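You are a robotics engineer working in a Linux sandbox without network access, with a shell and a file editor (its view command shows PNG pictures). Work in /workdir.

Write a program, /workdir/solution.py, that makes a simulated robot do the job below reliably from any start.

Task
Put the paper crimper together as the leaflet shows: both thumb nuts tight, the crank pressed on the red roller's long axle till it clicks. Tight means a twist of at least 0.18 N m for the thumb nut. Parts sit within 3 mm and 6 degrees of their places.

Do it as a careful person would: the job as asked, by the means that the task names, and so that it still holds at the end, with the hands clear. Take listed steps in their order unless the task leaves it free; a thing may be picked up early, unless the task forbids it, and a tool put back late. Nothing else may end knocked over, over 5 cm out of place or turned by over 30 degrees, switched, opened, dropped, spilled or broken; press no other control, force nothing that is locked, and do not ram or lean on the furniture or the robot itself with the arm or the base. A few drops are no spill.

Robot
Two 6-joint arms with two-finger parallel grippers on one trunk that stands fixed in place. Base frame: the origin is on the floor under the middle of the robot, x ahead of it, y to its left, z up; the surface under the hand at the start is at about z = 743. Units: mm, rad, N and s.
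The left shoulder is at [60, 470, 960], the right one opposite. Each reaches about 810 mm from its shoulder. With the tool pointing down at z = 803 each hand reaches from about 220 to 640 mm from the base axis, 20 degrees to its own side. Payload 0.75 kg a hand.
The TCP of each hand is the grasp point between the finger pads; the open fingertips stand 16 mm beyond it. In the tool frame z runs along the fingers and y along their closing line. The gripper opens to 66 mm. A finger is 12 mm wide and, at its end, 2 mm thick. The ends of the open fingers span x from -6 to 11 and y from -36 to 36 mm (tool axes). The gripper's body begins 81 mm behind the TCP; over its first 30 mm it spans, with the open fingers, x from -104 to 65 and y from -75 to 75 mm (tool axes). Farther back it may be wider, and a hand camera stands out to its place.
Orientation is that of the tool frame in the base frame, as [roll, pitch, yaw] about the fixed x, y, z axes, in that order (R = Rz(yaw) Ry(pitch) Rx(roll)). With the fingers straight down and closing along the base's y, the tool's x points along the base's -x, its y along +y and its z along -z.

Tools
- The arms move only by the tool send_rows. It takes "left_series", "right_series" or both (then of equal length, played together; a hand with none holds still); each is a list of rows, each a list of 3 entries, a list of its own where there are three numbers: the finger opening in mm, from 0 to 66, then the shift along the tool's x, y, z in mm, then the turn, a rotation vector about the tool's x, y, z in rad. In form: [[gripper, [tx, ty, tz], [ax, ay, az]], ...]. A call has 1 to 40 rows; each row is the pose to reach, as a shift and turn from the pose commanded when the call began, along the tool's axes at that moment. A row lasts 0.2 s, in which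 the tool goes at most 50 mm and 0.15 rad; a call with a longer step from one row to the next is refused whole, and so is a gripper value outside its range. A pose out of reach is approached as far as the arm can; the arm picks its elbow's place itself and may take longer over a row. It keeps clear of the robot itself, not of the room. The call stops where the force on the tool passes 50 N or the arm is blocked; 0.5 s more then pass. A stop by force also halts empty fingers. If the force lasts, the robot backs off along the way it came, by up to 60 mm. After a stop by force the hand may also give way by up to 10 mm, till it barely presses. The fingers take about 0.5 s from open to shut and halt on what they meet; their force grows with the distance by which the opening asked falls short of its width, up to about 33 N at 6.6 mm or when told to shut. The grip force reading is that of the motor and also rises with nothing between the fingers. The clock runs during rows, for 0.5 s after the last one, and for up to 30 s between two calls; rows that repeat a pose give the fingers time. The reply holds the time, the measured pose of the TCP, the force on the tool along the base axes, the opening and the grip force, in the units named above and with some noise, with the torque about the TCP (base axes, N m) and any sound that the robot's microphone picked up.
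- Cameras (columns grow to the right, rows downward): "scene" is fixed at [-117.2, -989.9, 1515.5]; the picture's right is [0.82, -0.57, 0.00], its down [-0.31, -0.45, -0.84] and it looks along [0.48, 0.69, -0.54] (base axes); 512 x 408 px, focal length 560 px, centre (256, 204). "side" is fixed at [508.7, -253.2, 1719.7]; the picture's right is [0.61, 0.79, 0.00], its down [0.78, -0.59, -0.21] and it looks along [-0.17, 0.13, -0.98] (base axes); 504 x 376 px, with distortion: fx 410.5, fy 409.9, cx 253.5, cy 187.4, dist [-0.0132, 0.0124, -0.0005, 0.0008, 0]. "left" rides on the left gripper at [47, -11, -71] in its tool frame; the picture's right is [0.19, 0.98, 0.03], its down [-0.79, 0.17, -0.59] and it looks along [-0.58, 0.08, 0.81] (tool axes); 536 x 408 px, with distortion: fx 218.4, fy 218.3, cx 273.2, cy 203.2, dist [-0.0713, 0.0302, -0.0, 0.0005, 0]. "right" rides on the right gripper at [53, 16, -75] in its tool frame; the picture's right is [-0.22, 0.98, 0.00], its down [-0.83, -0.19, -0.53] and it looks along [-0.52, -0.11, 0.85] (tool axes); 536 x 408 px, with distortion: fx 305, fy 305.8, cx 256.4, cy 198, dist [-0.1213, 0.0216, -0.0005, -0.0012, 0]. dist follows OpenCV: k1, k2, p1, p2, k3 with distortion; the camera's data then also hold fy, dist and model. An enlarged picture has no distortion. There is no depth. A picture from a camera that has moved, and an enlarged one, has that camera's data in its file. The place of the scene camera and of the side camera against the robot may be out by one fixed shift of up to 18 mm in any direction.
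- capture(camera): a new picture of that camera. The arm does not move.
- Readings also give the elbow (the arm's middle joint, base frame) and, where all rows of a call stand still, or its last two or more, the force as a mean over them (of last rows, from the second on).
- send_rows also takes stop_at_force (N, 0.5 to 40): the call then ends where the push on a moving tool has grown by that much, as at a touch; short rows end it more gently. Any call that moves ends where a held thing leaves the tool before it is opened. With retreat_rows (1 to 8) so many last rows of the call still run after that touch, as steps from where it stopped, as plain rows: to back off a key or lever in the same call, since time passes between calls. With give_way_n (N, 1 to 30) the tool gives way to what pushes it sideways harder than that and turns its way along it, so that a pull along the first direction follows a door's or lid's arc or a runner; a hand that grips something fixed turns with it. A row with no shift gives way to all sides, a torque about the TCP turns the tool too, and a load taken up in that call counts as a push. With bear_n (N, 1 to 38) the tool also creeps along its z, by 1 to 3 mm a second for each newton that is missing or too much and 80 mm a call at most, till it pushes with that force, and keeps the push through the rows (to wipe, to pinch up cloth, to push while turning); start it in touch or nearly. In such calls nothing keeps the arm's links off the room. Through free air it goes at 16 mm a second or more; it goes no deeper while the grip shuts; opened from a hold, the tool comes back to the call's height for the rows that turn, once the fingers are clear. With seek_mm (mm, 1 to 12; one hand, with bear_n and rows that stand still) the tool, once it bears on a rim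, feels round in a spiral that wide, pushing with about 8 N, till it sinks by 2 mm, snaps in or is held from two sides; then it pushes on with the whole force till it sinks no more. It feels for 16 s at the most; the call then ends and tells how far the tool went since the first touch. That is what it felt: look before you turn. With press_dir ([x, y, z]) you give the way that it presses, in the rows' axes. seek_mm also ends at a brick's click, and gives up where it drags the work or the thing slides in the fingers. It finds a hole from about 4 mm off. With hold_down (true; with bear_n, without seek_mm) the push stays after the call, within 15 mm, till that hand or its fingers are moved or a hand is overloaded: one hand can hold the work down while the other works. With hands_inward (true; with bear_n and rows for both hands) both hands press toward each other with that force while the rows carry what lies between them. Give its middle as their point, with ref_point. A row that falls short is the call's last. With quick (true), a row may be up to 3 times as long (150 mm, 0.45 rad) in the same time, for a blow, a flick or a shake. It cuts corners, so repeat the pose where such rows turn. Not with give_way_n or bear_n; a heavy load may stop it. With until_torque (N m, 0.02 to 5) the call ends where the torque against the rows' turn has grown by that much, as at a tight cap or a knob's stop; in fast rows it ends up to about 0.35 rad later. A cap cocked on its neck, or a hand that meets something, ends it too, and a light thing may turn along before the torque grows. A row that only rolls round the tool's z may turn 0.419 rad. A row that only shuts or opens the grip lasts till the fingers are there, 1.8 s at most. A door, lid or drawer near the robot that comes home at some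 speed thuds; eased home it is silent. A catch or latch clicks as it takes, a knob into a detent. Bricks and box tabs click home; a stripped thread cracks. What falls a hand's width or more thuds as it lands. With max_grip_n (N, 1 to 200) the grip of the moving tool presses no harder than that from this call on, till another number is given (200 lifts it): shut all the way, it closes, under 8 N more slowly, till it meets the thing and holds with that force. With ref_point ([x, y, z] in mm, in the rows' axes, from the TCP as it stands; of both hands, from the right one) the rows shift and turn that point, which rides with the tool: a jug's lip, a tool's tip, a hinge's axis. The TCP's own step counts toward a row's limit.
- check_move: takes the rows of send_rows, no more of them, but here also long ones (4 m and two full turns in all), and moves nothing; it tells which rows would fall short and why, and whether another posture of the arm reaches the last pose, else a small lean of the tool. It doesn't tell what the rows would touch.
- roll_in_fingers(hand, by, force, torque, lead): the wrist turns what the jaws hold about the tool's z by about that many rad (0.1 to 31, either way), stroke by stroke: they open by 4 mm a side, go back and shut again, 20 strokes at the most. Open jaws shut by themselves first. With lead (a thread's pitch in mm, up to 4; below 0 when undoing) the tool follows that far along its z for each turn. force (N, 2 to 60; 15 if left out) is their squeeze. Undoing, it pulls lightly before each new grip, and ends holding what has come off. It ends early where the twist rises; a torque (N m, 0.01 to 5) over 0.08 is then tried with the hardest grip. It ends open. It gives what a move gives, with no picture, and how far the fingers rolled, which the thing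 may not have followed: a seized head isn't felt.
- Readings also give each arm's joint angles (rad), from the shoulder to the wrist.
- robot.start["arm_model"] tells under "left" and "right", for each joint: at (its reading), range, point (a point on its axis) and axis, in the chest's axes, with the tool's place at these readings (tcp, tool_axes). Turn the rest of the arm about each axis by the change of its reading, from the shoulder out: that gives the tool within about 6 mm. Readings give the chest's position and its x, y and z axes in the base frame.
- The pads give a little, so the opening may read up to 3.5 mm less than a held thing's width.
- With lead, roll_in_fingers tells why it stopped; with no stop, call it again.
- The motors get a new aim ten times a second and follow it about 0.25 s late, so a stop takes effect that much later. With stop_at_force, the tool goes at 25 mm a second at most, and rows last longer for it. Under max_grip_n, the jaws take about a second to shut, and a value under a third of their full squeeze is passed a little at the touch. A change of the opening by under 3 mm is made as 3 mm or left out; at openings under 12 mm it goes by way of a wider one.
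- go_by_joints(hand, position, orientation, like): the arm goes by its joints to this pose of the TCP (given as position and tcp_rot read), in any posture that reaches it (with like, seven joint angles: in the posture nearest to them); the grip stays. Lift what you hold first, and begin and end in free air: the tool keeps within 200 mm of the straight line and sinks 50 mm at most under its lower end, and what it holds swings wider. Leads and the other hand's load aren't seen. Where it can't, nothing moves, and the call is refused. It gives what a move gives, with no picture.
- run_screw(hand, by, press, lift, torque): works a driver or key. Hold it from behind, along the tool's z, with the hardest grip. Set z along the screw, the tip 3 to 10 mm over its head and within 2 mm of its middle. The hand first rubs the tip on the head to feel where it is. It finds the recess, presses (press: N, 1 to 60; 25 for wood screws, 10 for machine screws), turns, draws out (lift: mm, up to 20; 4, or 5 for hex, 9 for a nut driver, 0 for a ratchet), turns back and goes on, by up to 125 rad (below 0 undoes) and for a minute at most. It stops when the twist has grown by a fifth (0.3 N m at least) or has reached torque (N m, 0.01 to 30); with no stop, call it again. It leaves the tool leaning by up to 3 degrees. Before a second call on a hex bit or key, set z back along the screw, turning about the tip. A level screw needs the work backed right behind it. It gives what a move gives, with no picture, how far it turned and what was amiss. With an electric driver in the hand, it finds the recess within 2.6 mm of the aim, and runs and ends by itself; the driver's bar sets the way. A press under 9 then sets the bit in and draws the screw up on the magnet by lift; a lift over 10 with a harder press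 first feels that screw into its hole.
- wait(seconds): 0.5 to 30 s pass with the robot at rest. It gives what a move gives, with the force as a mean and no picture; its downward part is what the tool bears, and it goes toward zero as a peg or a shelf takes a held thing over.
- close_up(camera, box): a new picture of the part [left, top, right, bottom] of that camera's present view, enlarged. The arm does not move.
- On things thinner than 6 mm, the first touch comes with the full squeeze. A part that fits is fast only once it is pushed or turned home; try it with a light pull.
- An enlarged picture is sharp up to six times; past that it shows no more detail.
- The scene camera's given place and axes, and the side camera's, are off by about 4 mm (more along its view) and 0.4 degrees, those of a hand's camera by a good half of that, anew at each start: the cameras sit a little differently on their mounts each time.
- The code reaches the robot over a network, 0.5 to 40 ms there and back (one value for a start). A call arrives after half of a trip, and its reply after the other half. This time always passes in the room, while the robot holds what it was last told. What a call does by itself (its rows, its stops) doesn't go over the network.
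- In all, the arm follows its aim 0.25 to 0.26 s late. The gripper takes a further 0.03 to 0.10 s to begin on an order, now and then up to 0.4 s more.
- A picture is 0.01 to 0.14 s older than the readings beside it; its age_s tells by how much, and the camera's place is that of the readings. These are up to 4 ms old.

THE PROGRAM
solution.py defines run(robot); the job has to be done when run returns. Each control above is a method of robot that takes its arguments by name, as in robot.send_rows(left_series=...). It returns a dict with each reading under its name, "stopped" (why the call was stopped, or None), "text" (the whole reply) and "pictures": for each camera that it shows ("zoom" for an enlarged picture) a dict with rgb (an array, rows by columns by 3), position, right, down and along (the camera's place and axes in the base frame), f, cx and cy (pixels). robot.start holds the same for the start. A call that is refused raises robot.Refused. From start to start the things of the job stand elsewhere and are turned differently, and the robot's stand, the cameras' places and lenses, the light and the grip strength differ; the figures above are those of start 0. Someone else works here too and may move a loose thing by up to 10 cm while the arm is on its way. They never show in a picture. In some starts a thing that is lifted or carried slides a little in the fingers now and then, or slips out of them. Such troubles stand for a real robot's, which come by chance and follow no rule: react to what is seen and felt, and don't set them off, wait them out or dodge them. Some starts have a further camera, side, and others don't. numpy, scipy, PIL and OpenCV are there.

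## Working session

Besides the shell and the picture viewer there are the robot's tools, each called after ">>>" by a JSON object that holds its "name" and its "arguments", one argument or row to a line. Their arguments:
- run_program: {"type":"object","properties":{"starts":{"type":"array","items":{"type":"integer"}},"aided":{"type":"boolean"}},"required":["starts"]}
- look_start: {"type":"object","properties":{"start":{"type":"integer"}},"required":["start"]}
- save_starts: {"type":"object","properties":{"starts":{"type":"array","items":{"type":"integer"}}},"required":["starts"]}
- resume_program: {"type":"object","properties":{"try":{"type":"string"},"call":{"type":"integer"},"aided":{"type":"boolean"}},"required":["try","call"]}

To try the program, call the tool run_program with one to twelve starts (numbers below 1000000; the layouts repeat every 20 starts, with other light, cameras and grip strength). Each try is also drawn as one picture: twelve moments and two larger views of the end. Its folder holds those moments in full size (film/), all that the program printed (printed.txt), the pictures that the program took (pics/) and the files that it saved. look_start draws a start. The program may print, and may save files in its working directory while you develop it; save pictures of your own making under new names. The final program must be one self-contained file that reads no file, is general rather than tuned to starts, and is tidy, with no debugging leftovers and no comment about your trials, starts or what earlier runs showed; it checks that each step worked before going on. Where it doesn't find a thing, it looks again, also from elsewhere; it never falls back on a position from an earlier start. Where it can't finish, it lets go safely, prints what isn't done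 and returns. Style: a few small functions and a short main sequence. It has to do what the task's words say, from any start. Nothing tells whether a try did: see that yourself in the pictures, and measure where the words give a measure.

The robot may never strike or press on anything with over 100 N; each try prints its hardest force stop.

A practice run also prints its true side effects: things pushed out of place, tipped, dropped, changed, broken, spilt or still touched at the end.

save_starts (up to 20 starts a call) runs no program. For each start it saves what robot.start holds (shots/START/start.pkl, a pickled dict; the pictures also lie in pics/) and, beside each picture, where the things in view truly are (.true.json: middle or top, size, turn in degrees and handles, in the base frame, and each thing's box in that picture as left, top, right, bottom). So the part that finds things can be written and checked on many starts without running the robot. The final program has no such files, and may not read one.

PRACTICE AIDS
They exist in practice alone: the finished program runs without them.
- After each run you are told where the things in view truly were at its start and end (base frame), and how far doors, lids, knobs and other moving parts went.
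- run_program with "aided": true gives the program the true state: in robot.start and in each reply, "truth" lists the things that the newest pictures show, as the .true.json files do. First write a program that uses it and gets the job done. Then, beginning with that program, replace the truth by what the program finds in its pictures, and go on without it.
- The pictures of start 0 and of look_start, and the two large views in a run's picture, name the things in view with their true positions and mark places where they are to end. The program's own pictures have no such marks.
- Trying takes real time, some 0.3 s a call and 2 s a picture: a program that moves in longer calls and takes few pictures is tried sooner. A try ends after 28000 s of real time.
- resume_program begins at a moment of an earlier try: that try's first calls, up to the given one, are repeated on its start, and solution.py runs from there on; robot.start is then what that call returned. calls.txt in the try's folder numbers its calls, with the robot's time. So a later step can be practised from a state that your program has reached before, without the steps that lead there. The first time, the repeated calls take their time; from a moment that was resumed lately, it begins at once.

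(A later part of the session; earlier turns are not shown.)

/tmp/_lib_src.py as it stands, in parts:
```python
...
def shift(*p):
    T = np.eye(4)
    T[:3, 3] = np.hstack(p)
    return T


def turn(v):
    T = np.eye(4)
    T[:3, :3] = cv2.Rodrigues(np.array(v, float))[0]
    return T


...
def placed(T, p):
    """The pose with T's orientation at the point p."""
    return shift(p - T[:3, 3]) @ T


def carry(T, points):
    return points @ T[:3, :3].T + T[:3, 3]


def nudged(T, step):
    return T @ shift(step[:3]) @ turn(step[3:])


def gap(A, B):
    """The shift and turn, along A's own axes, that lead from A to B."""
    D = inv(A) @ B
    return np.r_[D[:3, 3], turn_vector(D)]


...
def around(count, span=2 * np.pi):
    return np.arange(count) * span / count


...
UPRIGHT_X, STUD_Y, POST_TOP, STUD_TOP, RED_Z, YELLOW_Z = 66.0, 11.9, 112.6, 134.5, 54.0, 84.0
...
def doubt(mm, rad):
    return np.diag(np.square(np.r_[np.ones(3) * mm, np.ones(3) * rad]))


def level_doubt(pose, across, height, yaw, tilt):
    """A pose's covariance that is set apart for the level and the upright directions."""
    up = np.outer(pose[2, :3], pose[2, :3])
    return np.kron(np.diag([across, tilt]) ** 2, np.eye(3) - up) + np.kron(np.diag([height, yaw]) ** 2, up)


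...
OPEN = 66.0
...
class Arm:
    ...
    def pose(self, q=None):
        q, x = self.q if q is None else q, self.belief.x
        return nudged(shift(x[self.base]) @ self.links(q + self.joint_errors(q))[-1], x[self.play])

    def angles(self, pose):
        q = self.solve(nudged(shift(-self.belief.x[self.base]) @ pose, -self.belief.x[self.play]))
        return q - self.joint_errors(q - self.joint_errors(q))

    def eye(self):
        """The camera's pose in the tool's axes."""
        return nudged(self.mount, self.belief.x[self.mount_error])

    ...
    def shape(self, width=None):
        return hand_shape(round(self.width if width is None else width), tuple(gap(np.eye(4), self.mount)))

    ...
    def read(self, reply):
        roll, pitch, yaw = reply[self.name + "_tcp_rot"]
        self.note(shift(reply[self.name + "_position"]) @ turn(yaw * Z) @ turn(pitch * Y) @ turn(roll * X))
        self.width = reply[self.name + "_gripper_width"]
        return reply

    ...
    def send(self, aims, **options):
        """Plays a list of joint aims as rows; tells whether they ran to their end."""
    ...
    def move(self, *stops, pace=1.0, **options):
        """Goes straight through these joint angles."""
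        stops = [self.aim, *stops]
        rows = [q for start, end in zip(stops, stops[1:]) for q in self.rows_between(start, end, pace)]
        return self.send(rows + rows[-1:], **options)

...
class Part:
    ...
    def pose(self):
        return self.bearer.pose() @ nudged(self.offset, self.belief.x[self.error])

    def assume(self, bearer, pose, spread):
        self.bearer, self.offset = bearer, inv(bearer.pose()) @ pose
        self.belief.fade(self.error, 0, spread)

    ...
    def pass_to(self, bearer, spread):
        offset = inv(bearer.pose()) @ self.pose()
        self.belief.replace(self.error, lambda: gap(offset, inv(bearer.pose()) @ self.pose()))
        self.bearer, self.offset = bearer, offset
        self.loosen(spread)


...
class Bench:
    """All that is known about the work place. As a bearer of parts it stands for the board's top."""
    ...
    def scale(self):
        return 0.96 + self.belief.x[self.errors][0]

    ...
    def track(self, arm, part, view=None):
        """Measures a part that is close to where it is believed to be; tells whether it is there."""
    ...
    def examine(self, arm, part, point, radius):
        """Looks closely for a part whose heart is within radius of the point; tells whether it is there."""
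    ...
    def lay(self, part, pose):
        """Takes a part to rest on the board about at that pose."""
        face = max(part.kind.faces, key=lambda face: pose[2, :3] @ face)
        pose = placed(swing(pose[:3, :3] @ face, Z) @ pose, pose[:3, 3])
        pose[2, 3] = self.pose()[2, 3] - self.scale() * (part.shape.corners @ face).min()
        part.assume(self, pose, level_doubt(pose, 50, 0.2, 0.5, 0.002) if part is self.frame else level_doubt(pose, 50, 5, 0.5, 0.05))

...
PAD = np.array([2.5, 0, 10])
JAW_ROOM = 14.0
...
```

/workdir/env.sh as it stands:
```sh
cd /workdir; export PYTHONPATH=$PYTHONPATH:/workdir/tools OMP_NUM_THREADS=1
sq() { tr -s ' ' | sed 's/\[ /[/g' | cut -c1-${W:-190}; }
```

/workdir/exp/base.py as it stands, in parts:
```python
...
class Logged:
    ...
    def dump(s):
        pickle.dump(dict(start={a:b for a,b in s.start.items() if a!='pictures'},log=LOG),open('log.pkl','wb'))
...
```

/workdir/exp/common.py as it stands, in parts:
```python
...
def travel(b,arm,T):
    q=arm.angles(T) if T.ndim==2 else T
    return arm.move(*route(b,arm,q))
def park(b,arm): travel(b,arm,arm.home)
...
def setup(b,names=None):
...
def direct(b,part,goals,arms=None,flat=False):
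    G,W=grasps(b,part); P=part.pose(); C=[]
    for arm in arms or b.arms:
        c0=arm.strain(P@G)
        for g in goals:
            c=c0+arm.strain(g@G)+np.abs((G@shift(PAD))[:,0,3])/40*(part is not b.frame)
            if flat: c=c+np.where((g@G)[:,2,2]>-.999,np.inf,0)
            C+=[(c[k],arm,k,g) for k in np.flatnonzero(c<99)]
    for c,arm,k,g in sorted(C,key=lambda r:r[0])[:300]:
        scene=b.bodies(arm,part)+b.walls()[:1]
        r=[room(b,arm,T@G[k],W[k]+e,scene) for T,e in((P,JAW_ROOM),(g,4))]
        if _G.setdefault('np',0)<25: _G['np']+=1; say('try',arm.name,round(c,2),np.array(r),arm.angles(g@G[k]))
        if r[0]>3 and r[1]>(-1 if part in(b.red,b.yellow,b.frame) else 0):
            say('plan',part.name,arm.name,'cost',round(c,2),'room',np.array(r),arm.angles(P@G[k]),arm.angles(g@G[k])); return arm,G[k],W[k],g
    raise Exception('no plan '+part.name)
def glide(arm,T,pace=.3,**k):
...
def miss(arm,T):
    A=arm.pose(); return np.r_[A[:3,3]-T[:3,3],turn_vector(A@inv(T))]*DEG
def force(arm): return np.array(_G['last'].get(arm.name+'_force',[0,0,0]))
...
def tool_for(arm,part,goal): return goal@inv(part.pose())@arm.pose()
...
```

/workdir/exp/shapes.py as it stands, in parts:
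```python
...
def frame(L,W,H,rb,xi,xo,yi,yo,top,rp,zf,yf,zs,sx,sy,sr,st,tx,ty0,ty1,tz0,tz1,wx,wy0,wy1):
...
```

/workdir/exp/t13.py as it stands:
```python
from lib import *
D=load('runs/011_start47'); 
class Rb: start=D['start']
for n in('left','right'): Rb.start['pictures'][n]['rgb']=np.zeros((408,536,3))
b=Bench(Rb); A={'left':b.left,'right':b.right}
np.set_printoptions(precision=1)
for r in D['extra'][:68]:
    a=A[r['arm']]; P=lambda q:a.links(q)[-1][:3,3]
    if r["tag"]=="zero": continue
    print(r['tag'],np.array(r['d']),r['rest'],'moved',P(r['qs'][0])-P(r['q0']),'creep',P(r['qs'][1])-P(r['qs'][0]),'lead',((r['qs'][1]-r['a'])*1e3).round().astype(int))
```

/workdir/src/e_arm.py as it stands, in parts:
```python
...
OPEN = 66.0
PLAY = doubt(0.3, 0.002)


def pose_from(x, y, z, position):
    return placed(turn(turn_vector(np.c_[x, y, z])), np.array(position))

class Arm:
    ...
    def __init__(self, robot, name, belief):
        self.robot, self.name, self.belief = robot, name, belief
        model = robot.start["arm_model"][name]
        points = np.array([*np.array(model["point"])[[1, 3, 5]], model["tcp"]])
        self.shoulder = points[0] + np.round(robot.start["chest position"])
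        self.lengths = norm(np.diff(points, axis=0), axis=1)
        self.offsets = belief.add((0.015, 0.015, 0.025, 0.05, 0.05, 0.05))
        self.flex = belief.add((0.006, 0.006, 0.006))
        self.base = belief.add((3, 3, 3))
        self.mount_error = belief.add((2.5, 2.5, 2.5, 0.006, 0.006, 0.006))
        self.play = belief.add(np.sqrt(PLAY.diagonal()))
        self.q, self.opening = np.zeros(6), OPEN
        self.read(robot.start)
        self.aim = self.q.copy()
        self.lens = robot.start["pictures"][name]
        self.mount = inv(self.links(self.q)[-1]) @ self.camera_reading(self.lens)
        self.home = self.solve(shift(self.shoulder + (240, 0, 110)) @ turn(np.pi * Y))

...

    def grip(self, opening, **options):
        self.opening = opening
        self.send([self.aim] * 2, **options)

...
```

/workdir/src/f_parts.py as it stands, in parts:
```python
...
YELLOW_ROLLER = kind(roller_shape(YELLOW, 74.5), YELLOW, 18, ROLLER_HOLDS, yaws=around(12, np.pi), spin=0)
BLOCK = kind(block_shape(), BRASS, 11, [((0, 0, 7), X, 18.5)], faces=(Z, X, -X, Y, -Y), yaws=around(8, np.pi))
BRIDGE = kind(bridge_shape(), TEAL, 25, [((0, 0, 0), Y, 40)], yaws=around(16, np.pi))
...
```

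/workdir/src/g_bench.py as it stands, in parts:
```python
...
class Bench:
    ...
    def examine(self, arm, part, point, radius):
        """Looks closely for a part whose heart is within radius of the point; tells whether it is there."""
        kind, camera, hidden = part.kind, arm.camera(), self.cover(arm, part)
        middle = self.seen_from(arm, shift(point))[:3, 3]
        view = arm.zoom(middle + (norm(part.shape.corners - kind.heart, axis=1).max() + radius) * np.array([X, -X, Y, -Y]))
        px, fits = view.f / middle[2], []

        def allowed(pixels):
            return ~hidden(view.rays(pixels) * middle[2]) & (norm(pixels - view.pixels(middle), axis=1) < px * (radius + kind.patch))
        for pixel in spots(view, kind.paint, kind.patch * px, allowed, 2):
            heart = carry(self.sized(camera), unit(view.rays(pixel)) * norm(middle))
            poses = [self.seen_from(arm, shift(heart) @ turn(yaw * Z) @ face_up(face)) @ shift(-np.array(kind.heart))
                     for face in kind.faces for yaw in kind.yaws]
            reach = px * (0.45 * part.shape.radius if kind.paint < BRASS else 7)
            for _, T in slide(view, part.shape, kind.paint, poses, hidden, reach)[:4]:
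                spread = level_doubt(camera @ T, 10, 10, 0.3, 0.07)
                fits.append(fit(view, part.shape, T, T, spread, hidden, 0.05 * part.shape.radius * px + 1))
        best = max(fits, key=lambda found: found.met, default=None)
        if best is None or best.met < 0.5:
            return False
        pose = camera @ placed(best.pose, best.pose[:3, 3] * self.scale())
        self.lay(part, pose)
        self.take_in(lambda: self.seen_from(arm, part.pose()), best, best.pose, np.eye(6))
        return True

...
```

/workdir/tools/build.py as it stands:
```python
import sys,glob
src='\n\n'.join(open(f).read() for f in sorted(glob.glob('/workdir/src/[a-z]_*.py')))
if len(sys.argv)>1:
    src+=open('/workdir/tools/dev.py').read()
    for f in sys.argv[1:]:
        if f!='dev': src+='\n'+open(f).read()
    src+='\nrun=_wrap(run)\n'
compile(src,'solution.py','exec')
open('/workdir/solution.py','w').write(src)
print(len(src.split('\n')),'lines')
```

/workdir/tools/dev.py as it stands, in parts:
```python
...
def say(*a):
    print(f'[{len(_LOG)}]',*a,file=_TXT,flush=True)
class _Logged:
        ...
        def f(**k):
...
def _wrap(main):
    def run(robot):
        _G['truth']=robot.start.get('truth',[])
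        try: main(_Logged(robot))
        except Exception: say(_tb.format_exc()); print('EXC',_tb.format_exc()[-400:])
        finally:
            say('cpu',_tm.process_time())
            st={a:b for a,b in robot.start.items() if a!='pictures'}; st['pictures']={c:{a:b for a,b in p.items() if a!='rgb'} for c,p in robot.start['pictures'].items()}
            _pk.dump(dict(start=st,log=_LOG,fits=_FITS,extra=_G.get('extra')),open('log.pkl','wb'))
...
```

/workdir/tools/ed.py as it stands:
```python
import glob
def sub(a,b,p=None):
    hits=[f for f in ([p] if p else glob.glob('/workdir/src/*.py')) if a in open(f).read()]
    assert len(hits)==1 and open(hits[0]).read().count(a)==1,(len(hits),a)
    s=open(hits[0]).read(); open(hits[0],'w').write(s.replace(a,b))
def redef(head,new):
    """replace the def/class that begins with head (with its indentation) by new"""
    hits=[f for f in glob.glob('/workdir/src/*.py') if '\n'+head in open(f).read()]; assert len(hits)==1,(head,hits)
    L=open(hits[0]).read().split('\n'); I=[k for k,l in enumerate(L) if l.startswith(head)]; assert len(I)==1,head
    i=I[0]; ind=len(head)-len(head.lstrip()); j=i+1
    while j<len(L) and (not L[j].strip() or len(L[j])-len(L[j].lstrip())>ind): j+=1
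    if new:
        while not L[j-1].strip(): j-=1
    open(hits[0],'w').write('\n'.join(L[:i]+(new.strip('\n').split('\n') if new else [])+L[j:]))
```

```bash
. /workdir/env.sh; sed -i 's/010_start47/011_start47/; s/if r\[.tag.\]==.side. and np.random.rand()<.5: continue/if r["tag"]=="zero": continue/' exp/t13.py; python exp/t13.py | sq | sed 's/creep \[-\?0\. -\?0\. -\?0\.\]//'
```

```text
down [0 0 -1] 0 moved [0.1 0.1 -1.3]  lead [0 -1 -19 -3 12 9]
down [0 0 -2] 0 moved [-0.1 0.1 -2.5]  lead [0 -2 -16 -3 9 9]
down [0 0 -3] 0 moved [0.4 -0.7 -2.5]  lead [0 1 -24 -3 13 9]
down [0 0 -5] 0 moved [-0.2 0.5 -4.8] creep [-0. 0.1 -0.1] lead [0 -2 -18 -3 11 9]
down [0 0 -1] 2 moved [0. -0.3 -1.7]  lead [0 1 -20 -3 12 9]
down [0 0 -2] 2 moved [-0.1 -0.1 -2.8]  lead [0 1 -19 -3 10 9]
down [0 0 -3] 2 moved [0.1 -0.3 -2.4]  lead [0 1 -20 -3 10 9]
down [0 0 -5] 2 moved [-0.1 0.6 -4.7] creep [0. -0. -0.1] lead [0 -2 -15 -3 9 9]
down [0 0 -1] 0 moved [0. -0.4 -1.3]  lead [0 0 -19 -3 11 9]
down [0 0 -2] 0 moved [0.2 -0.3 -1.3] creep [0. -0. -0.1] lead [0 0 -21 -3 11 9]
down [0 0 -3] 0 moved [-0.4 0.4 -4. ]  lead [0 -1 -15 -3 7 8]
down [0 0 -5] 0 moved [0.4 -0.1 -2.8]  lead [0 -3 -20 -3 13 9]
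down [0 0 -1] 2 moved [0.1 -0.2 -2.2]  lead [0 -1 -19 -3 11 9]
down [0 0 -2] 2 moved [0.1 -0.2 -2. ]  lead [0 1 -22 -3 13 9]
down [0 0 -3] 2 moved [-0.5 1. -4.3] creep [0. 0. -0.1] lead [0 -3 -11 -3 6 9]
down [0 0 -5] 2 moved [0.1 -0.4 -4. ]  lead [0 -3 -13 -4 7 9]
down [0 0 -1] 0 moved [0. -0. -1.]  lead [0 -3 -14 -3 8 9]
down [0 0 -2] 0 moved [-0. -0.2 -1.8] creep [0. -0. -0.1] lead [0 -2 -15 -3 9 9]
down [0 0 -3] 0 moved [0.5 -0.6 -3. ] creep [0. 0. -0.4] lead [0 1 -20 -4 10 9]
down [0 0 -5] 0 moved [-0.5 0.6 -4.2] creep [-0.1 0.1 -1.1] lead [0 -2 -13 -3 8 9]
down [0 0 -1] 2 moved [0.2 -0.3 -0.1]  lead [0 -3 -15 -4 9 9]
down [0 0 -2] 2 moved [0.1 -0.5 -2.2]  lead [0 0 -19 -4 10 9]
down [0 0 -3] 2 moved [0.2 -0.1 -3.1]  lead [0 0 -20 -4 11 9]
down [0 0 -5] 2 moved [-0.3 0.6 -5. ]  lead [0 -2 -16 -3 10 9]
up [0 0 66] 1 moved [-2.3 4. 43.8]  lead [0 30 -1 -2 0 9]
re [0 0 -25] 1 moved [2.1 -3. -10.6]  lead [0 13 -17 -1 7 0]
side [0.5 1.2 -1.5] 1 moved [-1.1 1.2 -3.6]  lead [-2 14 -12 -3 4 -2]
side [0.5 -2. -1.5] 1 moved [0.6 -0.9 0.6]  lead [-1 6 -4 -3 2 -1]
side [1.4 0.7 -1.5] 1 moved [0.3 -0.3 0.5]  lead [-4 4 -7 -2 6 -4]
side [-0.8 0.9 -1.5] 1 moved [-0. 0.3 -1.5]  lead [-3 6 -12 -3 6 -3]
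side [0.5 0.4 -1.5] 1 moved [0.2 0.4 -1.3]  lead [-3 6 -12 -3 7 -3]
side [0. 0.8 -1.5] 1 moved [-0.3 0.7 -2.6]  lead [-4 7 -10 -2 5 -4]
side [-1.1 -0.2 -1.5] 1 moved [0. 0.3 -1.5]  lead [-2 8 -12 -2 6 -2]
side [-0.7 0.9 -1.5] 1 moved [-0.8 1. -3.4]  lead [-2 12 -12 -2 5 -2]
side [0.1 -0.4 -1.5] 1 moved [0.2 -0.2 -0. ]  lead [-1 9 -13 -3 8 -1]
side [-1.2 -0.4 -1.5] 1 moved [0.4 -0.4 -0.2]  lead [1 9 -16 -3 8 1]
side [0. -0.4 -1.5] 1 moved [-0. -0.1 0. ]  lead [1 6 -16 -3 11 1]
side [1.9 1.5 -1.5] 1 moved [0.1 0. -1.7]  lead [-3 5 -13 -3 6 -3]
side [-4.1 -2.8 -1.5] 1 moved [-1.3 -1.2 0.1] creep [-0.1 -0.2 -0.2] lead [3 3 -14 -4 7 1]
side [-0.3 -0.6 -1.5] 1 moved [-0.7 -0.6 -0. ]  lead [2 0 -13 -4 9 0]
side [0.3 0.3 -1.5] 1 moved [0.3 -0.5 -0. ]  lead [0 -3 -14 -1 8 -2]
side [3.2 -1.7 -1.5] 1 moved [0.6 -1.1 -5.3]  lead [-2 -2 -3 -3 2 -3]
side [-0.6 3.1 -1.5] 1 moved [-0.9 1.4 -3.9] creep [0.8 0.4 0.2] lead [-3 11 -20 -2 11 -6]
side [1. 1. -1.5] 1 moved [0.6 0.2 -0.5]  lead [-4 10 -22 -3 12 -6]
side [-0.8 -2.5 -1.5] 1 moved [0. -0. -0.5]  lead [-1 2 -9 -3 7 -3]
side [0.3 0.2 -1.5] 1 moved [0.3 -0.4 0. ]  lead [-1 0 -10 -3 8 -3]
side [-1.8 -1. -1.5] 1 moved [-0. -0.3 -0.1]  lead [2 -1 -13 -1 10 0]
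side [-0.1 -1.4 -1.5] 1 moved [-1.6 -0.6 -3.4] creep [0. 0.1 -0.1] lead [2 -1 -6 -4 9 0]
side [-0.1 0.1 -1.5] 1 moved [0.5 -0.5 -0.2]  lead [1 -3 -8 -3 8 -1]
side [0.1 -0.8 -1.5] 1 moved [-0.3 0.3 -2.6]  lead [2 -1 -7 -2 12 0]
side [0.9 1.3 -1.5] 1 moved [0.3 -0.5 -0.9]  lead [-1 1 -14 -3 13 -3]
side [0.5 -1.2 -1.5] 1 moved [-0.1 0.1 -2.6]  lead [-1 -2 -5 -2 10 -3]
side [1.1 -0.8 -1.5] 1 moved [1. -1.3 -1.4] creep [0.1 -0.2 0.1] lead [-1 -2 -5 -3 7 -3]
side [1.3 -1.6 -1.5] 1 moved [1.1 -2. -1.1] creep [0. -0.1 0. ] lead [-2 -3 -3 -3 4 -4]
side [1.4 -0. -1.5] 1 moved [1.1 -0.4 -2.1]  lead [-3 -2 -4 -3 4 -5]
side [-1.9 -0.5 -1.5] 1 moved [0.1 -0.2 0. ]  lead [1 1 -14 -3 11 -1]
up [0 0 70] 1 moved [-1.8 3. 49.4]  lead [1 30 1 -2 -1 -1]
re [0 0 0] 1 moved [-0.1 0.1 0.1]  lead [1 29 2 -2 -1 -1]
bear [0 0 0] 3 moved [1.4 -2.1 -1.6]  lead [1 29 7 -3 -20 -1]
after [0 0 0] 1 moved [0. 0. 0.]  lead [1 29 7 -3 -20 -1]
```

```bash
. /workdir/env.sh; python - <<'E'
from ed import *
sub('''PLAY = doubt(0.3, 0.002)
''','''PLAY = doubt(0.3, 0.002)
# A joint moves only once its aim leads it by its friction, on top of the lead that bears the arm's weight.
FRICTION = np.array([3, 15, 8, 3, 5, 4]) / 1000
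WEIGHT = np.array([0, -13, 6, 0, -4, 0]) / 1000
''')
sub('self.aim = self.q.copy()\n        self.lens','self.aim, self.lead = self.q.copy(), WEIGHT.copy()\n        self.lens')
sub('''    def grip(self''','''    def glide(self, pose, pace=0.15, free=True, **options):
        """Goes straight to a pose, allowing for the joints' friction. In free air it learns the lead that this takes."""
        now, start = self.pose(), self.q
        way = gap(now, pose)
        count = int(max(norm(way[:3]) / 44, norm(way[3:]) / 0.14) / pace) + 1
        path = np.array([self.angles(nudged(now, way * share)) for share in np.linspace(0, 1, count + 1)])
        push = FRICTION * np.tanh(np.gradient(path, axis=0) * count / 0.0005)
        done = self.send(list(path + push + self.lead), **options)
        if done and free:
            moved = np.clip((self.q - start) * push / FRICTION / 0.002, 0, 1)
            self.lead += 0.6 * np.maximum(moved, 0.3) * (path[-1] - self.q)
        return done

    def grip(self''')
E
cat >> tools/dev.py <<'E'
def snap(tag,**k):
    b=_G['bench']; own=[b]+b.arms+b.parts
    S=dict(call=len(_LOG)+_G.get('call0',0),start=_G['start0'],x=b.belief.x.copy(),P=b.belief.P.copy(),k=k,
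        arms=[{n:np.copy(getattr(a,n)) if n in('q','aim','lead') else getattr(a,n) for n in('q','aim','lead','opening','width')} for a in b.arms],
        parts=[(None if p.bearer is None else own.index(p.bearer),p.offset) for p in b.parts],
        more={n:v for n,v in vars(b).items() if isinstance(v,(np.ndarray,Shape))})
    _pk.dump(S,open(f'snap_{tag}.pkl','wb')); say('SNAP',tag,S['call'])
def restore(robot):
    import base64,zlib
    S=_pk.loads(zlib.decompress(base64.b64decode(_SNAP))); robot.start=_G['start0']=S['start']; _G['call0']=S['call']
    b=Bench(robot); own=[b]+b.arms+b.parts; b.belief.x,b.belief.P=S['x'],S['P']
    for a,v in zip(b.arms,S['arms']): vars(a).update(v)
    for p,(k,o) in zip(b.parts,S['parts']): p.bearer,p.offset=None if k is None else own[k],o
    vars(b).update(S['more']); return b,S['k']
E
python - <<'E'
from ed import *
sub("_G['truth']=robot.start.get('truth',[])","_G['truth']=robot.start.get('truth',[]); _G['start0']={**robot.start,'pictures':{c:{**p,'rgb':np.zeros(p['rgb'].shape[:2]+(1,),np.uint8)} for c,p in robot.start.get('pictures',{}).items()}}",'tools/dev.py')
sub("        if f!='dev': src+='\\n'+open(f).read()","""        if f.endswith('.pkl'):
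            import base64,zlib; src+='\\n_SNAP=%r\\n'%base64.b64encode(zlib.compress(open(f,'rb').read()))
        elif f!='dev': src+='\\n'+open(f).read()""",'tools/build.py')
sub("if _G.setdefault('np',0)<25: _G['np']+=1; say('try',arm.name,round(c,2),np.array(r),arm.angles(g@G[k]))","tried.append((arm.name,round(c,2),np.round(r,1)))",'exp/common.py')
sub("P=part.pose(); C=[]","P=part.pose(); C=[]; tried=[]\n    if flat: G=G@shift(PAD[0]*X)",'exp/common.py')
sub("raise Exception('no plan '+part.name)","say(tried[:12]); raise Exception('no plan '+part.name)",'exp/common.py')
sub("[((0, 0, 7), X, 18.5)]","[((0, 0, 9), X, 18.5)]")
sub("spread = level_doubt(camera @ T, 10, 10, 0.3, 0.07)","spread = level_doubt(camera @ T, 10, 10, 0.3, 0.01)")
E
cat > exp/skills.py <<'E'
def glide(arm,T,pace=.3,**k): return arm.glide(T,pace,**k)
def pick(b,arm,part,g,w,grip=200,lift=50):
    arm.opening=OPEN
    travel(b,arm,part.pose()@g@shift(-60*Z))
    if not b.track(arm,part): 
        say('moved?',b.examine(arm,part,part.pose()[:3,3],110)); travel(b,arm,part.pose()@g@shift(-60*Z)); b.track(arm,part)
    arm.opening=w+JAW_ROOM
    for d in(30,14,5,0):
        T=part.pose()@g; T=shift(Z*max(0,b.pose()[2,3]+2.5-carry(T,arm.shape().corners)[:,2].min()))@T@shift(-d*Z)
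        glide(arm,T,.25); say('down',d,miss(arm,T),force(arm),arm.lead*1e3)
        if d==30: b.track(arm,part)
    arm.grip(0,max_grip_n=grip); say('grip',arm.width,'of',w,_G['last'][arm.name+'_grip_force'])
    part.pass_to(arm,doubt(1,.03)); b.track(arm,part)
    if not lift: return
    glide(arm,shift(lift*Z)@arm.pose(),.4); say('lifted',arm.width,force(arm)); b.track(arm,part)
    say('in hand',gap(inv(g),inv(arm.pose())@part.pose())*DEG)
def special(arm,name,**k):
    q0=arm.q; r=arm.read(getattr(arm.robot,name)(**k)); say(name,'t',r['time_s'],'lead',(arm.aim-arm.q)*1e3,force(arm),r[arm.name+'_moment'],'w',arm.width); return r
def still(arm,n=2,**k): return special(arm,'send_rows',**{arm.name+'_series':[[arm.opening,[0,0,0],[0,0,0]]]*n},**k)
def resync(arm):
    d=arm.aim-arm.q-arm.lead; say('resync',d*1e3); arm.aim=arm.q+arm.lead+np.clip(d,-1.3*FRICTION,1.3*FRICTION)
def insert(b,arm,part,seat,w,entry,hover,release=True,way=Z,off=np.zeros(3),push=8):
    goal=lambda h: b.frame.pose()@shift(h*way+off)@seat
    err=lambda: gap(b.frame.pose()@placed(np.eye(4),seat[:3,3]),part.pose()@inv(placed(seat,0*Z)))*DEG
    spin=lambda T:T
    if part in b.nuts:
        def spin(T): return T@turn((-2-arm.angles(tool_for(arm,part,T))[5])*-Z)
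        seat=inv(b.frame.pose())@spin(b.frame.pose()@seat)
    travel(b,arm,tool_for(arm,part,goal(hover))); b.track(arm,part); b.track(arm,b.frame)
    for h in(20,12,7,4,3,3,3):
        glide(arm,tool_for(arm,part,goal(entry+h)),.15); e=err(); say('at',round(entry+h,1),e,force(arm),arm.lead*1e3)
        if h==12: b.track(arm,b.frame); b.track(arm,part)
        if h<5 and norm(np.cross(e[:3]-off,way))<.6: break
    h=entry+4
    while h>-3:
        h=max(h-(5 if h>entry-8 else 12),-3)
        glide(arm,tool_for(arm,part,goal(h)),.1,free=False); e=err(); say('in',round(h,1),e,force(arm))
        if e[:3]@way>h+3.5 and e[:3]@way>2:
            if part in b.nuts: break
            d=(inv(arm.pose())@b.frame.pose())[:3,:3]@-way
            still(arm,bear_n=push,seek_mm=4,press_dir=d.tolist()); say('sought',err()); break
    b.track(arm,part); b.track(arm,b.frame); say('seen',err())
    if release:
        arm.grip(w+8); part.assume(b.frame,b.frame.pose()@seat,doubt(.3,.003)); 
        T=shift((hover+10)*Z)@arm.pose(); glide(arm,T,.4,free=False); say('up',miss(arm,T)); resync(arm); b.track(arm,b.frame); b.track(arm,part); say('released',part.name,err())
        part.assume(b.frame,b.frame.pose()@seat,doubt(.3,.003))
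    return err
def fetch(b,part,seats,entry,hover,arms=None,flat=False,**k):
    s=b.scale(); seats=[placed(T,T[:3,3]*s) for T in seats]; F=b.frame.pose()
    arm,g,w,goal=direct(b,part,[F@T for T in seats],arms,flat); seat=inv(F)@goal
    for o in b.arms:
        if o is not arm and norm(o.q-o.home)>.2: park(b,o)
    pick(b,arm,part,g,w); err=insert(b,arm,part,seat,w,entry*s,hover*s,**k); return arm,seat,w,err
def slide_frame(b):
    F=b.frame.pose()
    spot={(320,-46):(340,-60),(433,-115):(360,-75),(362,81):(365,-55),(525,29):(385,-50)}
    xy=spot[min(spot,key=lambda k:norm(F[:2,3]-k))]
    goal=shift(*xy,F[2,3])@turn(np.pi/2*Z)
    if norm(F[:2,3]-xy)>50:
        arm,g,w,_=direct(b,b.frame,[goal]); pick(b,arm,b.frame,g,w,lift=0)
        for k in range(2):
            T=tool_for(arm,b.frame,goal); glide(arm,T,.2); say('slid',miss(arm,T),force(arm),_G['last'][arm.name+'_moment']); b.track(arm,b.frame)
        arm.lead=WEIGHT.copy(); arm.move(arm.q+arm.lead)
        arm.grip(w+JAW_ROOM); b.lay(b.frame,b.frame.pose()); b.frame.assume(b,b.frame.pose(),level_doubt(goal,3,.2,.05,.002))
        arm.move(arm.angles(arm.pose()@shift(-90*Z)),pace=.5); b.track(arm,b.frame); park(b,arm)
YAWS=[np.eye(4),turn(np.pi*Z)]
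E
cat > exp/e7.py <<'E'
def run(robot):
    b=Bench(robot); setup(b); slide_frame(b); snap('frame')
    spins=[turn(a*X) for a in np.arange(-3,4)*.2]
    fetch(b,b.red,[shift(RED_Z*Z)@S for S in spins],POST_TOP+4-RED_Z,105)
    fetch(b,b.yellow,[shift(YELLOW_Z*Z)@S@R for S in spins for R in YAWS],POST_TOP+4-YELLOW_Z,75); snap('rollers')
    sides=[1,-1]
    for p,off in zip(b.blocks,(0*X,np.array([1.6,1.2,0]))):
        arm,seat,w,_=fetch(b,p,[shift(x*UPRIGHT_X,0,POST_TOP-12.15)@R for x in sides for R in YAWS],24.4,62,off=off); sides.remove(np.sign(seat[0,3]))
    snap('blocks')
    fetch(b,b.bridge,[shift((POST_TOP+4)*Z)@R for R in YAWS],22,55); snap('bridge')
    p=min(b.nuts,key=lambda p:min(norm(p.pose()[:2,3]-a.shoulder[:2]) for a in b.arms))
    arm,seat,w,err=fetch(b,p,[shift(x*UPRIGHT_X,x*STUD_Y,POST_TOP+15)@turn(a*Z) for x in(1,-1) for a in around(6)],14,50,flat=True,release=False)
    snap('nut',arm=arm.name,seat=seat,nut=b.parts.index(p))
    for k in range(4):
        arm.send([arm.aim+u*np.eye(6)[5] for u in np.linspace(0,1,5)[1:]]); say('turned',err(),force(arm),_G['last'][arm.name+'_moment'])
    for k in range(4):
        r=special(arm,'roll_in_fingers',hand=arm.name,by=31,lead=1,torque=.25,force=20); say('rolled',err()); b.track(arm,b.frame)
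        if 'twist' in r['text'] or arm.width<15: break
E
python tools/build.py exp/common.py exp/skills.py exp/e7.py
```

```text
1088 lines
```

>>> {"name": "run_program", "arguments": {
  "starts": [47,46,52,43],
  "aided": true
}}

```text
start 47: the program ran to its end; ended at 51 s after 31 calls; force stops 0; side effects: none; picture: runs/012_start47/film.png
truly, at the start (base frame, mm): crimper frame middle [525.0, 29.0, 820.0], turned 91.0 degrees; red fluted roller middle [338.0, 153.0, 770.0], turned 20.0 degrees; yellow fluted roller middle [418.0, 184.0, 770.0], turned 14.0 degrees; bearing block middle [449.0, -179.0, 768.0], turned -170.0 degrees; bearing block middle [522.0, -150.0, 768.0], turned -101.0 degrees; top bridge middle [595.0, -228.0, 767.0], turned 109.0 degrees; thumb nut middle [590.0, -108.0, 763.0], turned -47.0 degrees; thumb nut middle [366.0, -192.0, 763.0], turned -155.0 degrees; hand crank middle [523.0, 211.0, 765.0], turned -128.0 degrees; purple project board middle [475.0, -35.0, 756.0], turned -75.0 degrees
truly, at the end (base frame, mm): crimper frame middle [525.0, 29.0, 820.0], turned 91.0 degrees; red fluted roller middle [338.0, 153.0, 770.0], turned 20.0 degrees; yellow fluted roller middle [418.0, 184.0, 770.0], turned 14.0 degrees; bearing block middle [449.0, -179.0, 768.0], turned -170.0 degrees; bearing block middle [522.0, -150.0, 768.0], turned -101.0 degrees; top bridge middle [595.0, -228.0, 767.0], turned 109.0 degrees; thumb nut middle [590.0, -108.0, 763.0], turned -47.0 degrees; thumb nut middle [366.0, -192.0, 763.0], turned -155.0 degrees; hand crank middle [523.0, 211.0, 765.0], turned -128.0 degrees; purple project board middle [475.0, -35.0, 756.0], turned -75.0 degrees; crimper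 leaflet middle [820.0, -67.0, 880.0], turned -76.0 degrees
EXC 
    ~~~~~^^^^^^^^^^^
  File "solution.py", line 1001, in glide
    def glide(arm,T,pace=.3,**k): return arm.glide(T,pace,**k)
                                         ~~~~~~~~~^^^^^^^^^^^^
  File "solution.py", line 588, in glide
    self.lead += 0.6 * np.maximum(moved, 0.3) * (path[-1] - self.q)
ValueError: non-broadcastable output operand with shape (6,) doesn't match the broadcast shape (4,6)

start 46: the program ran to its end; ended at 51 s after 31 calls; force stops 0; side effects: none; picture: runs/012_start46/film.png
truly, at the start (base frame, mm): crimper frame middle [433.0, -115.0, 823.0], turned 126.0 degrees; red fluted roller middle [355.0, 117.0, 773.0], turned -3.0 degrees; yellow fluted roller middle [442.0, 113.0, 773.0], turned -9.0 degrees; bearing block middle [271.0, -367.0, 770.0], turned 85.0 degrees; bearing block middle [381.0, -338.0, 770.0], turned 148.0 degrees; top bridge middle [484.0, -325.0, 770.0], turned 96.0 degrees; thumb nut middle [240.0, -267.0, 765.0], turned -179.0 degrees; thumb nut middle [232.0, -343.0, 765.0], turned 53.0 degrees; hand crank middle [518.0, 84.0, 767.0], turned 90.0 degrees; purple project board middle [406.0, -114.0, 758.0], turned -99.0 degrees
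truly, at the end (base frame, mm): crimper frame middle [433.0, -115.0, 823.0], turned 126.0 degrees; red fluted roller middle [355.0, 117.0, 773.0], turned -3.0 degrees; yellow fluted roller middle [442.0, 113.0, 773.0], turned -9.0 degrees; bearing block middle [271.0, -367.0, 770.0], turned 85.0 degrees; bearing block middle [381.0, -338.0, 770.0], turned 148.0 degrees; top bridge middle [484.0, -325.0, 770.0], turned 96.0 degrees; thumb nut middle [240.0, -267.0, 765.0], turned -179.0 degrees; thumb nut middle [232.0, -343.0, 765.0], turned 53.0 degrees; hand crank middle [518.0, 84.0, 767.0], turned 90.0 degrees; purple project board middle [406.0, -114.0, 758.0], turned -99.0 degrees; crimper leaflet middle [738.0, -119.0, 882.0], turned -92.0 degrees
EXC 
    ~~~~~^^^^^^^^^^^
  File "solution.py", line 1001, in glide
    def glide(arm,T,pace=.3,**k): return arm.glide(T,pace,**k)
                                         ~~~~~~~~~^^^^^^^^^^^^
  File "solution.py", line 588, in glide
    self.lead += 0.6 * np.maximum(moved, 0.3) * (path[-1] - self.q)
ValueError: non-broadcastable output operand with shape (6,) doesn't match the broadcast shape (4,6)

start 52: the program ran to its end; ended at 53 s after 33 calls; force stops 0; side effects: none; picture: runs/012_start52/film.png
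truly, at the start (base frame, mm): crimper frame middle [320.0, -46.0, 806.0], turned 80.0 degrees; red fluted roller middle [323.0, 237.0, 755.0], turned 78.0 degrees; yellow fluted roller middle [411.0, 250.0, 755.0], turned 2.0 degrees; bearing block middle [459.0, 141.0, 753.0], turned 121.0 degrees; bearing block middle [445.0, -128.0, 753.0], turned 20.0 degrees; top bridge middle [533.0, -217.0, 752.0], turned 76.0 degrees; thumb nut middle [544.0, 64.0, 747.0], turned -54.0 degrees; thumb nut middle [516.0, -76.0, 747.0], turned -55.0 degrees; hand crank middle [518.0, 255.0, 749.0], turned -73.0 degrees; purple project board middle [420.0, 15.0, 740.0], turned -88.0 degrees
truly, at the end (base frame, mm): crimper frame middle [320.0, -46.0, 806.0], turned 80.0 degrees; red fluted roller middle [323.0, 237.0, 755.0], turned 78.0 degrees; yellow fluted roller middle [411.0, 250.0, 755.0], turned 2.0 degrees; bearing block middle [459.0, 141.0, 753.0], turned 121.0 degrees; bearing block middle [445.0, -128.0, 753.0], turned 20.0 degrees; top bridge middle [533.0, -217.0, 752.0], turned 76.0 degrees; thumb nut middle [544.0, 64.0, 747.0], turned -54.0 degrees; thumb nut middle [516.0, -76.0, 747.0], turned -55.0 degrees; hand crank middle [518.0, 255.0, 749.0], turned -73.0 degrees; purple project board middle [420.0, 15.0, 740.0], turned -88.0 degrees; crimper leaflet middle [720.0, 137.0, 864.0], turned -84.0 degrees
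EXC 
    ~~~~~^^^^^^^^^^^
  File "solution.py", line 1001, in glide
    def glide(arm,T,pace=.3,**k): return arm.glide(T,pace,**k)
                                         ~~~~~~~~~^^^^^^^^^^^^
  File "solution.py", line 588, in glide
    self.lead += 0.6 * np.maximum(moved, 0.3) * (path[-1] - self.q)
ValueError: non-broadcastable output operand with shape (6,) doesn't match the broadcast shape (5,6)

start 43: the program ran to its end; ended at 51 s after 33 calls; force stops 0; side effects: none; picture: runs/012_start43/film.png
truly, at the start (base frame, mm): crimper frame middle [362.0, 81.0, 804.0], turned 104.0 degrees; red fluted roller middle [303.0, 250.0, 755.0], turned 21.0 degrees; yellow fluted roller middle [383.0, 280.0, 755.0], turned 14.0 degrees; bearing block middle [516.0, -163.0, 752.0], turned 123.0 degrees; bearing block middle [454.0, -239.0, 752.0], turned -59.0 degrees; top bridge middle [593.0, -142.0, 752.0], turned 91.0 degrees; thumb nut middle [369.0, -182.0, 747.0], turned 125.0 degrees; thumb nut middle [490.0, -243.0, 747.0], turned 105.0 degrees; hand crank middle [487.0, 311.0, 749.0], turned -148.0 degrees; purple project board middle [440.0, 62.0, 740.0], turned -75.0 degrees; crimper leaflet middle [763.0, 90.0, 865.0], turned -77.0 degrees
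truly, at the end (base frame, mm): crimper frame middle [362.0, 81.0, 804.0], turned 104.0 degrees; red fluted roller middle [303.0, 250.0, 755.0], turned 21.0 degrees; yellow fluted roller middle [383.0, 280.0, 755.0], turned 14.0 degrees; bearing block middle [516.0, -163.0, 752.0], turned 123.0 degrees; bearing block middle [454.0, -239.0, 752.0], turned -59.0 degrees; top bridge middle [593.0, -142.0, 752.0], turned 91.0 degrees; thumb nut middle [369.0, -182.0, 747.0], turned 125.0 degrees; thumb nut middle [490.0, -243.0, 747.0], turned 105.0 degrees; hand crank middle [487.0, 311.0, 749.0], turned -148.0 degrees; purple project board middle [440.0, 62.0, 740.0], turned -75.0 degrees; crimper leaflet middle [763.0, 90.0, 865.0], turned -77.0 degrees
EXC 
    ~~~~~^^^^^^^^^^^
  File "solution.py", line 1001, in glide
    def glide(arm,T,pace=.3,**k): return arm.glide(T,pace,**k)
                                         ~~~~~~~~~^^^^^^^^^^^^
  File "solution.py", line 588, in glide
    self.lead += 0.6 * np.maximum(moved, 0.3) * (path[-1] - self.q)
ValueError: non-broadcastable output operand with shape (6,) doesn't match the broadcast shape (4,6)
```

```bash
. /workdir/env.sh; python - <<'E'
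from ed import *
sub("(self.q - start) * push / FRICTION","(self.q - start) * push[-1] / FRICTION")
sub("print('EXC',_tb.format_exc()[-400:])","print('EXC',_tb.format_exc()[-90:])",'tools/dev.py')
E
python tools/build.py exp/common.py exp/skills.py exp/e7.py; python -m pyflakes solution.py 2>&1 | head -5
```

```text
1088 lines
python3.13: No module named pyflakes
```

>>> {"name": "run_program", "arguments": {
  "starts": [47],
  "aided": true
}}

```text
start 47: the program ran to its end; ended at 567 s after 250 calls; force stops 0; side effects: the hand isn't clear of crimper block0; picture: runs/013_start47/film.png
truly, at the start (base frame, mm): crimper frame middle [525.0, 29.0, 820.0], turned 91.0 degrees; red fluted roller middle [338.0, 153.0, 770.0], turned 20.0 degrees; yellow fluted roller middle [418.0, 184.0, 770.0], turned 14.0 degrees; bearing block middle [449.0, -179.0, 768.0], turned -170.0 degrees; bearing block middle [522.0, -150.0, 768.0], turned -101.0 degrees; top bridge middle [595.0, -228.0, 767.0], turned 109.0 degrees; thumb nut middle [590.0, -108.0, 763.0], turned -47.0 degrees; thumb nut middle [366.0, -192.0, 763.0], turned -155.0 degrees; hand crank middle [523.0, 211.0, 765.0], turned -128.0 degrees; purple project board middle [475.0, -35.0, 756.0], turned -75.0 degrees
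truly, at the end (base frame, mm): crimper frame middle [396.0, -51.0, 820.0], turned 91.0 degrees; red fluted roller middle [395.0, -42.0, 807.0], turned 1.0 degrees; yellow fluted roller middle [396.0, -51.0, 835.0], turned 1.0 degrees; bearing block middle [397.0, -114.0, 850.0], turned 91.0 degrees; bearing block middle [395.0, 11.0, 850.0], turned -89.0 degrees; top bridge middle [396.0, -51.0, 867.0], turned 91.0 degrees; thumb nut middle [590.0, -108.0, 763.0], turned -47.0 degrees; thumb nut middle [409.0, -113.0, 879.0], turned -119.0 degrees; hand crank middle [523.0, 211.0, 765.0], turned -128.0 degrees; purple project board middle [475.0, -35.0, 756.0], turned -75.0 degrees; crimper leaflet middle [820.0, -67.0, 880.0], turned -76.0 degrees
```

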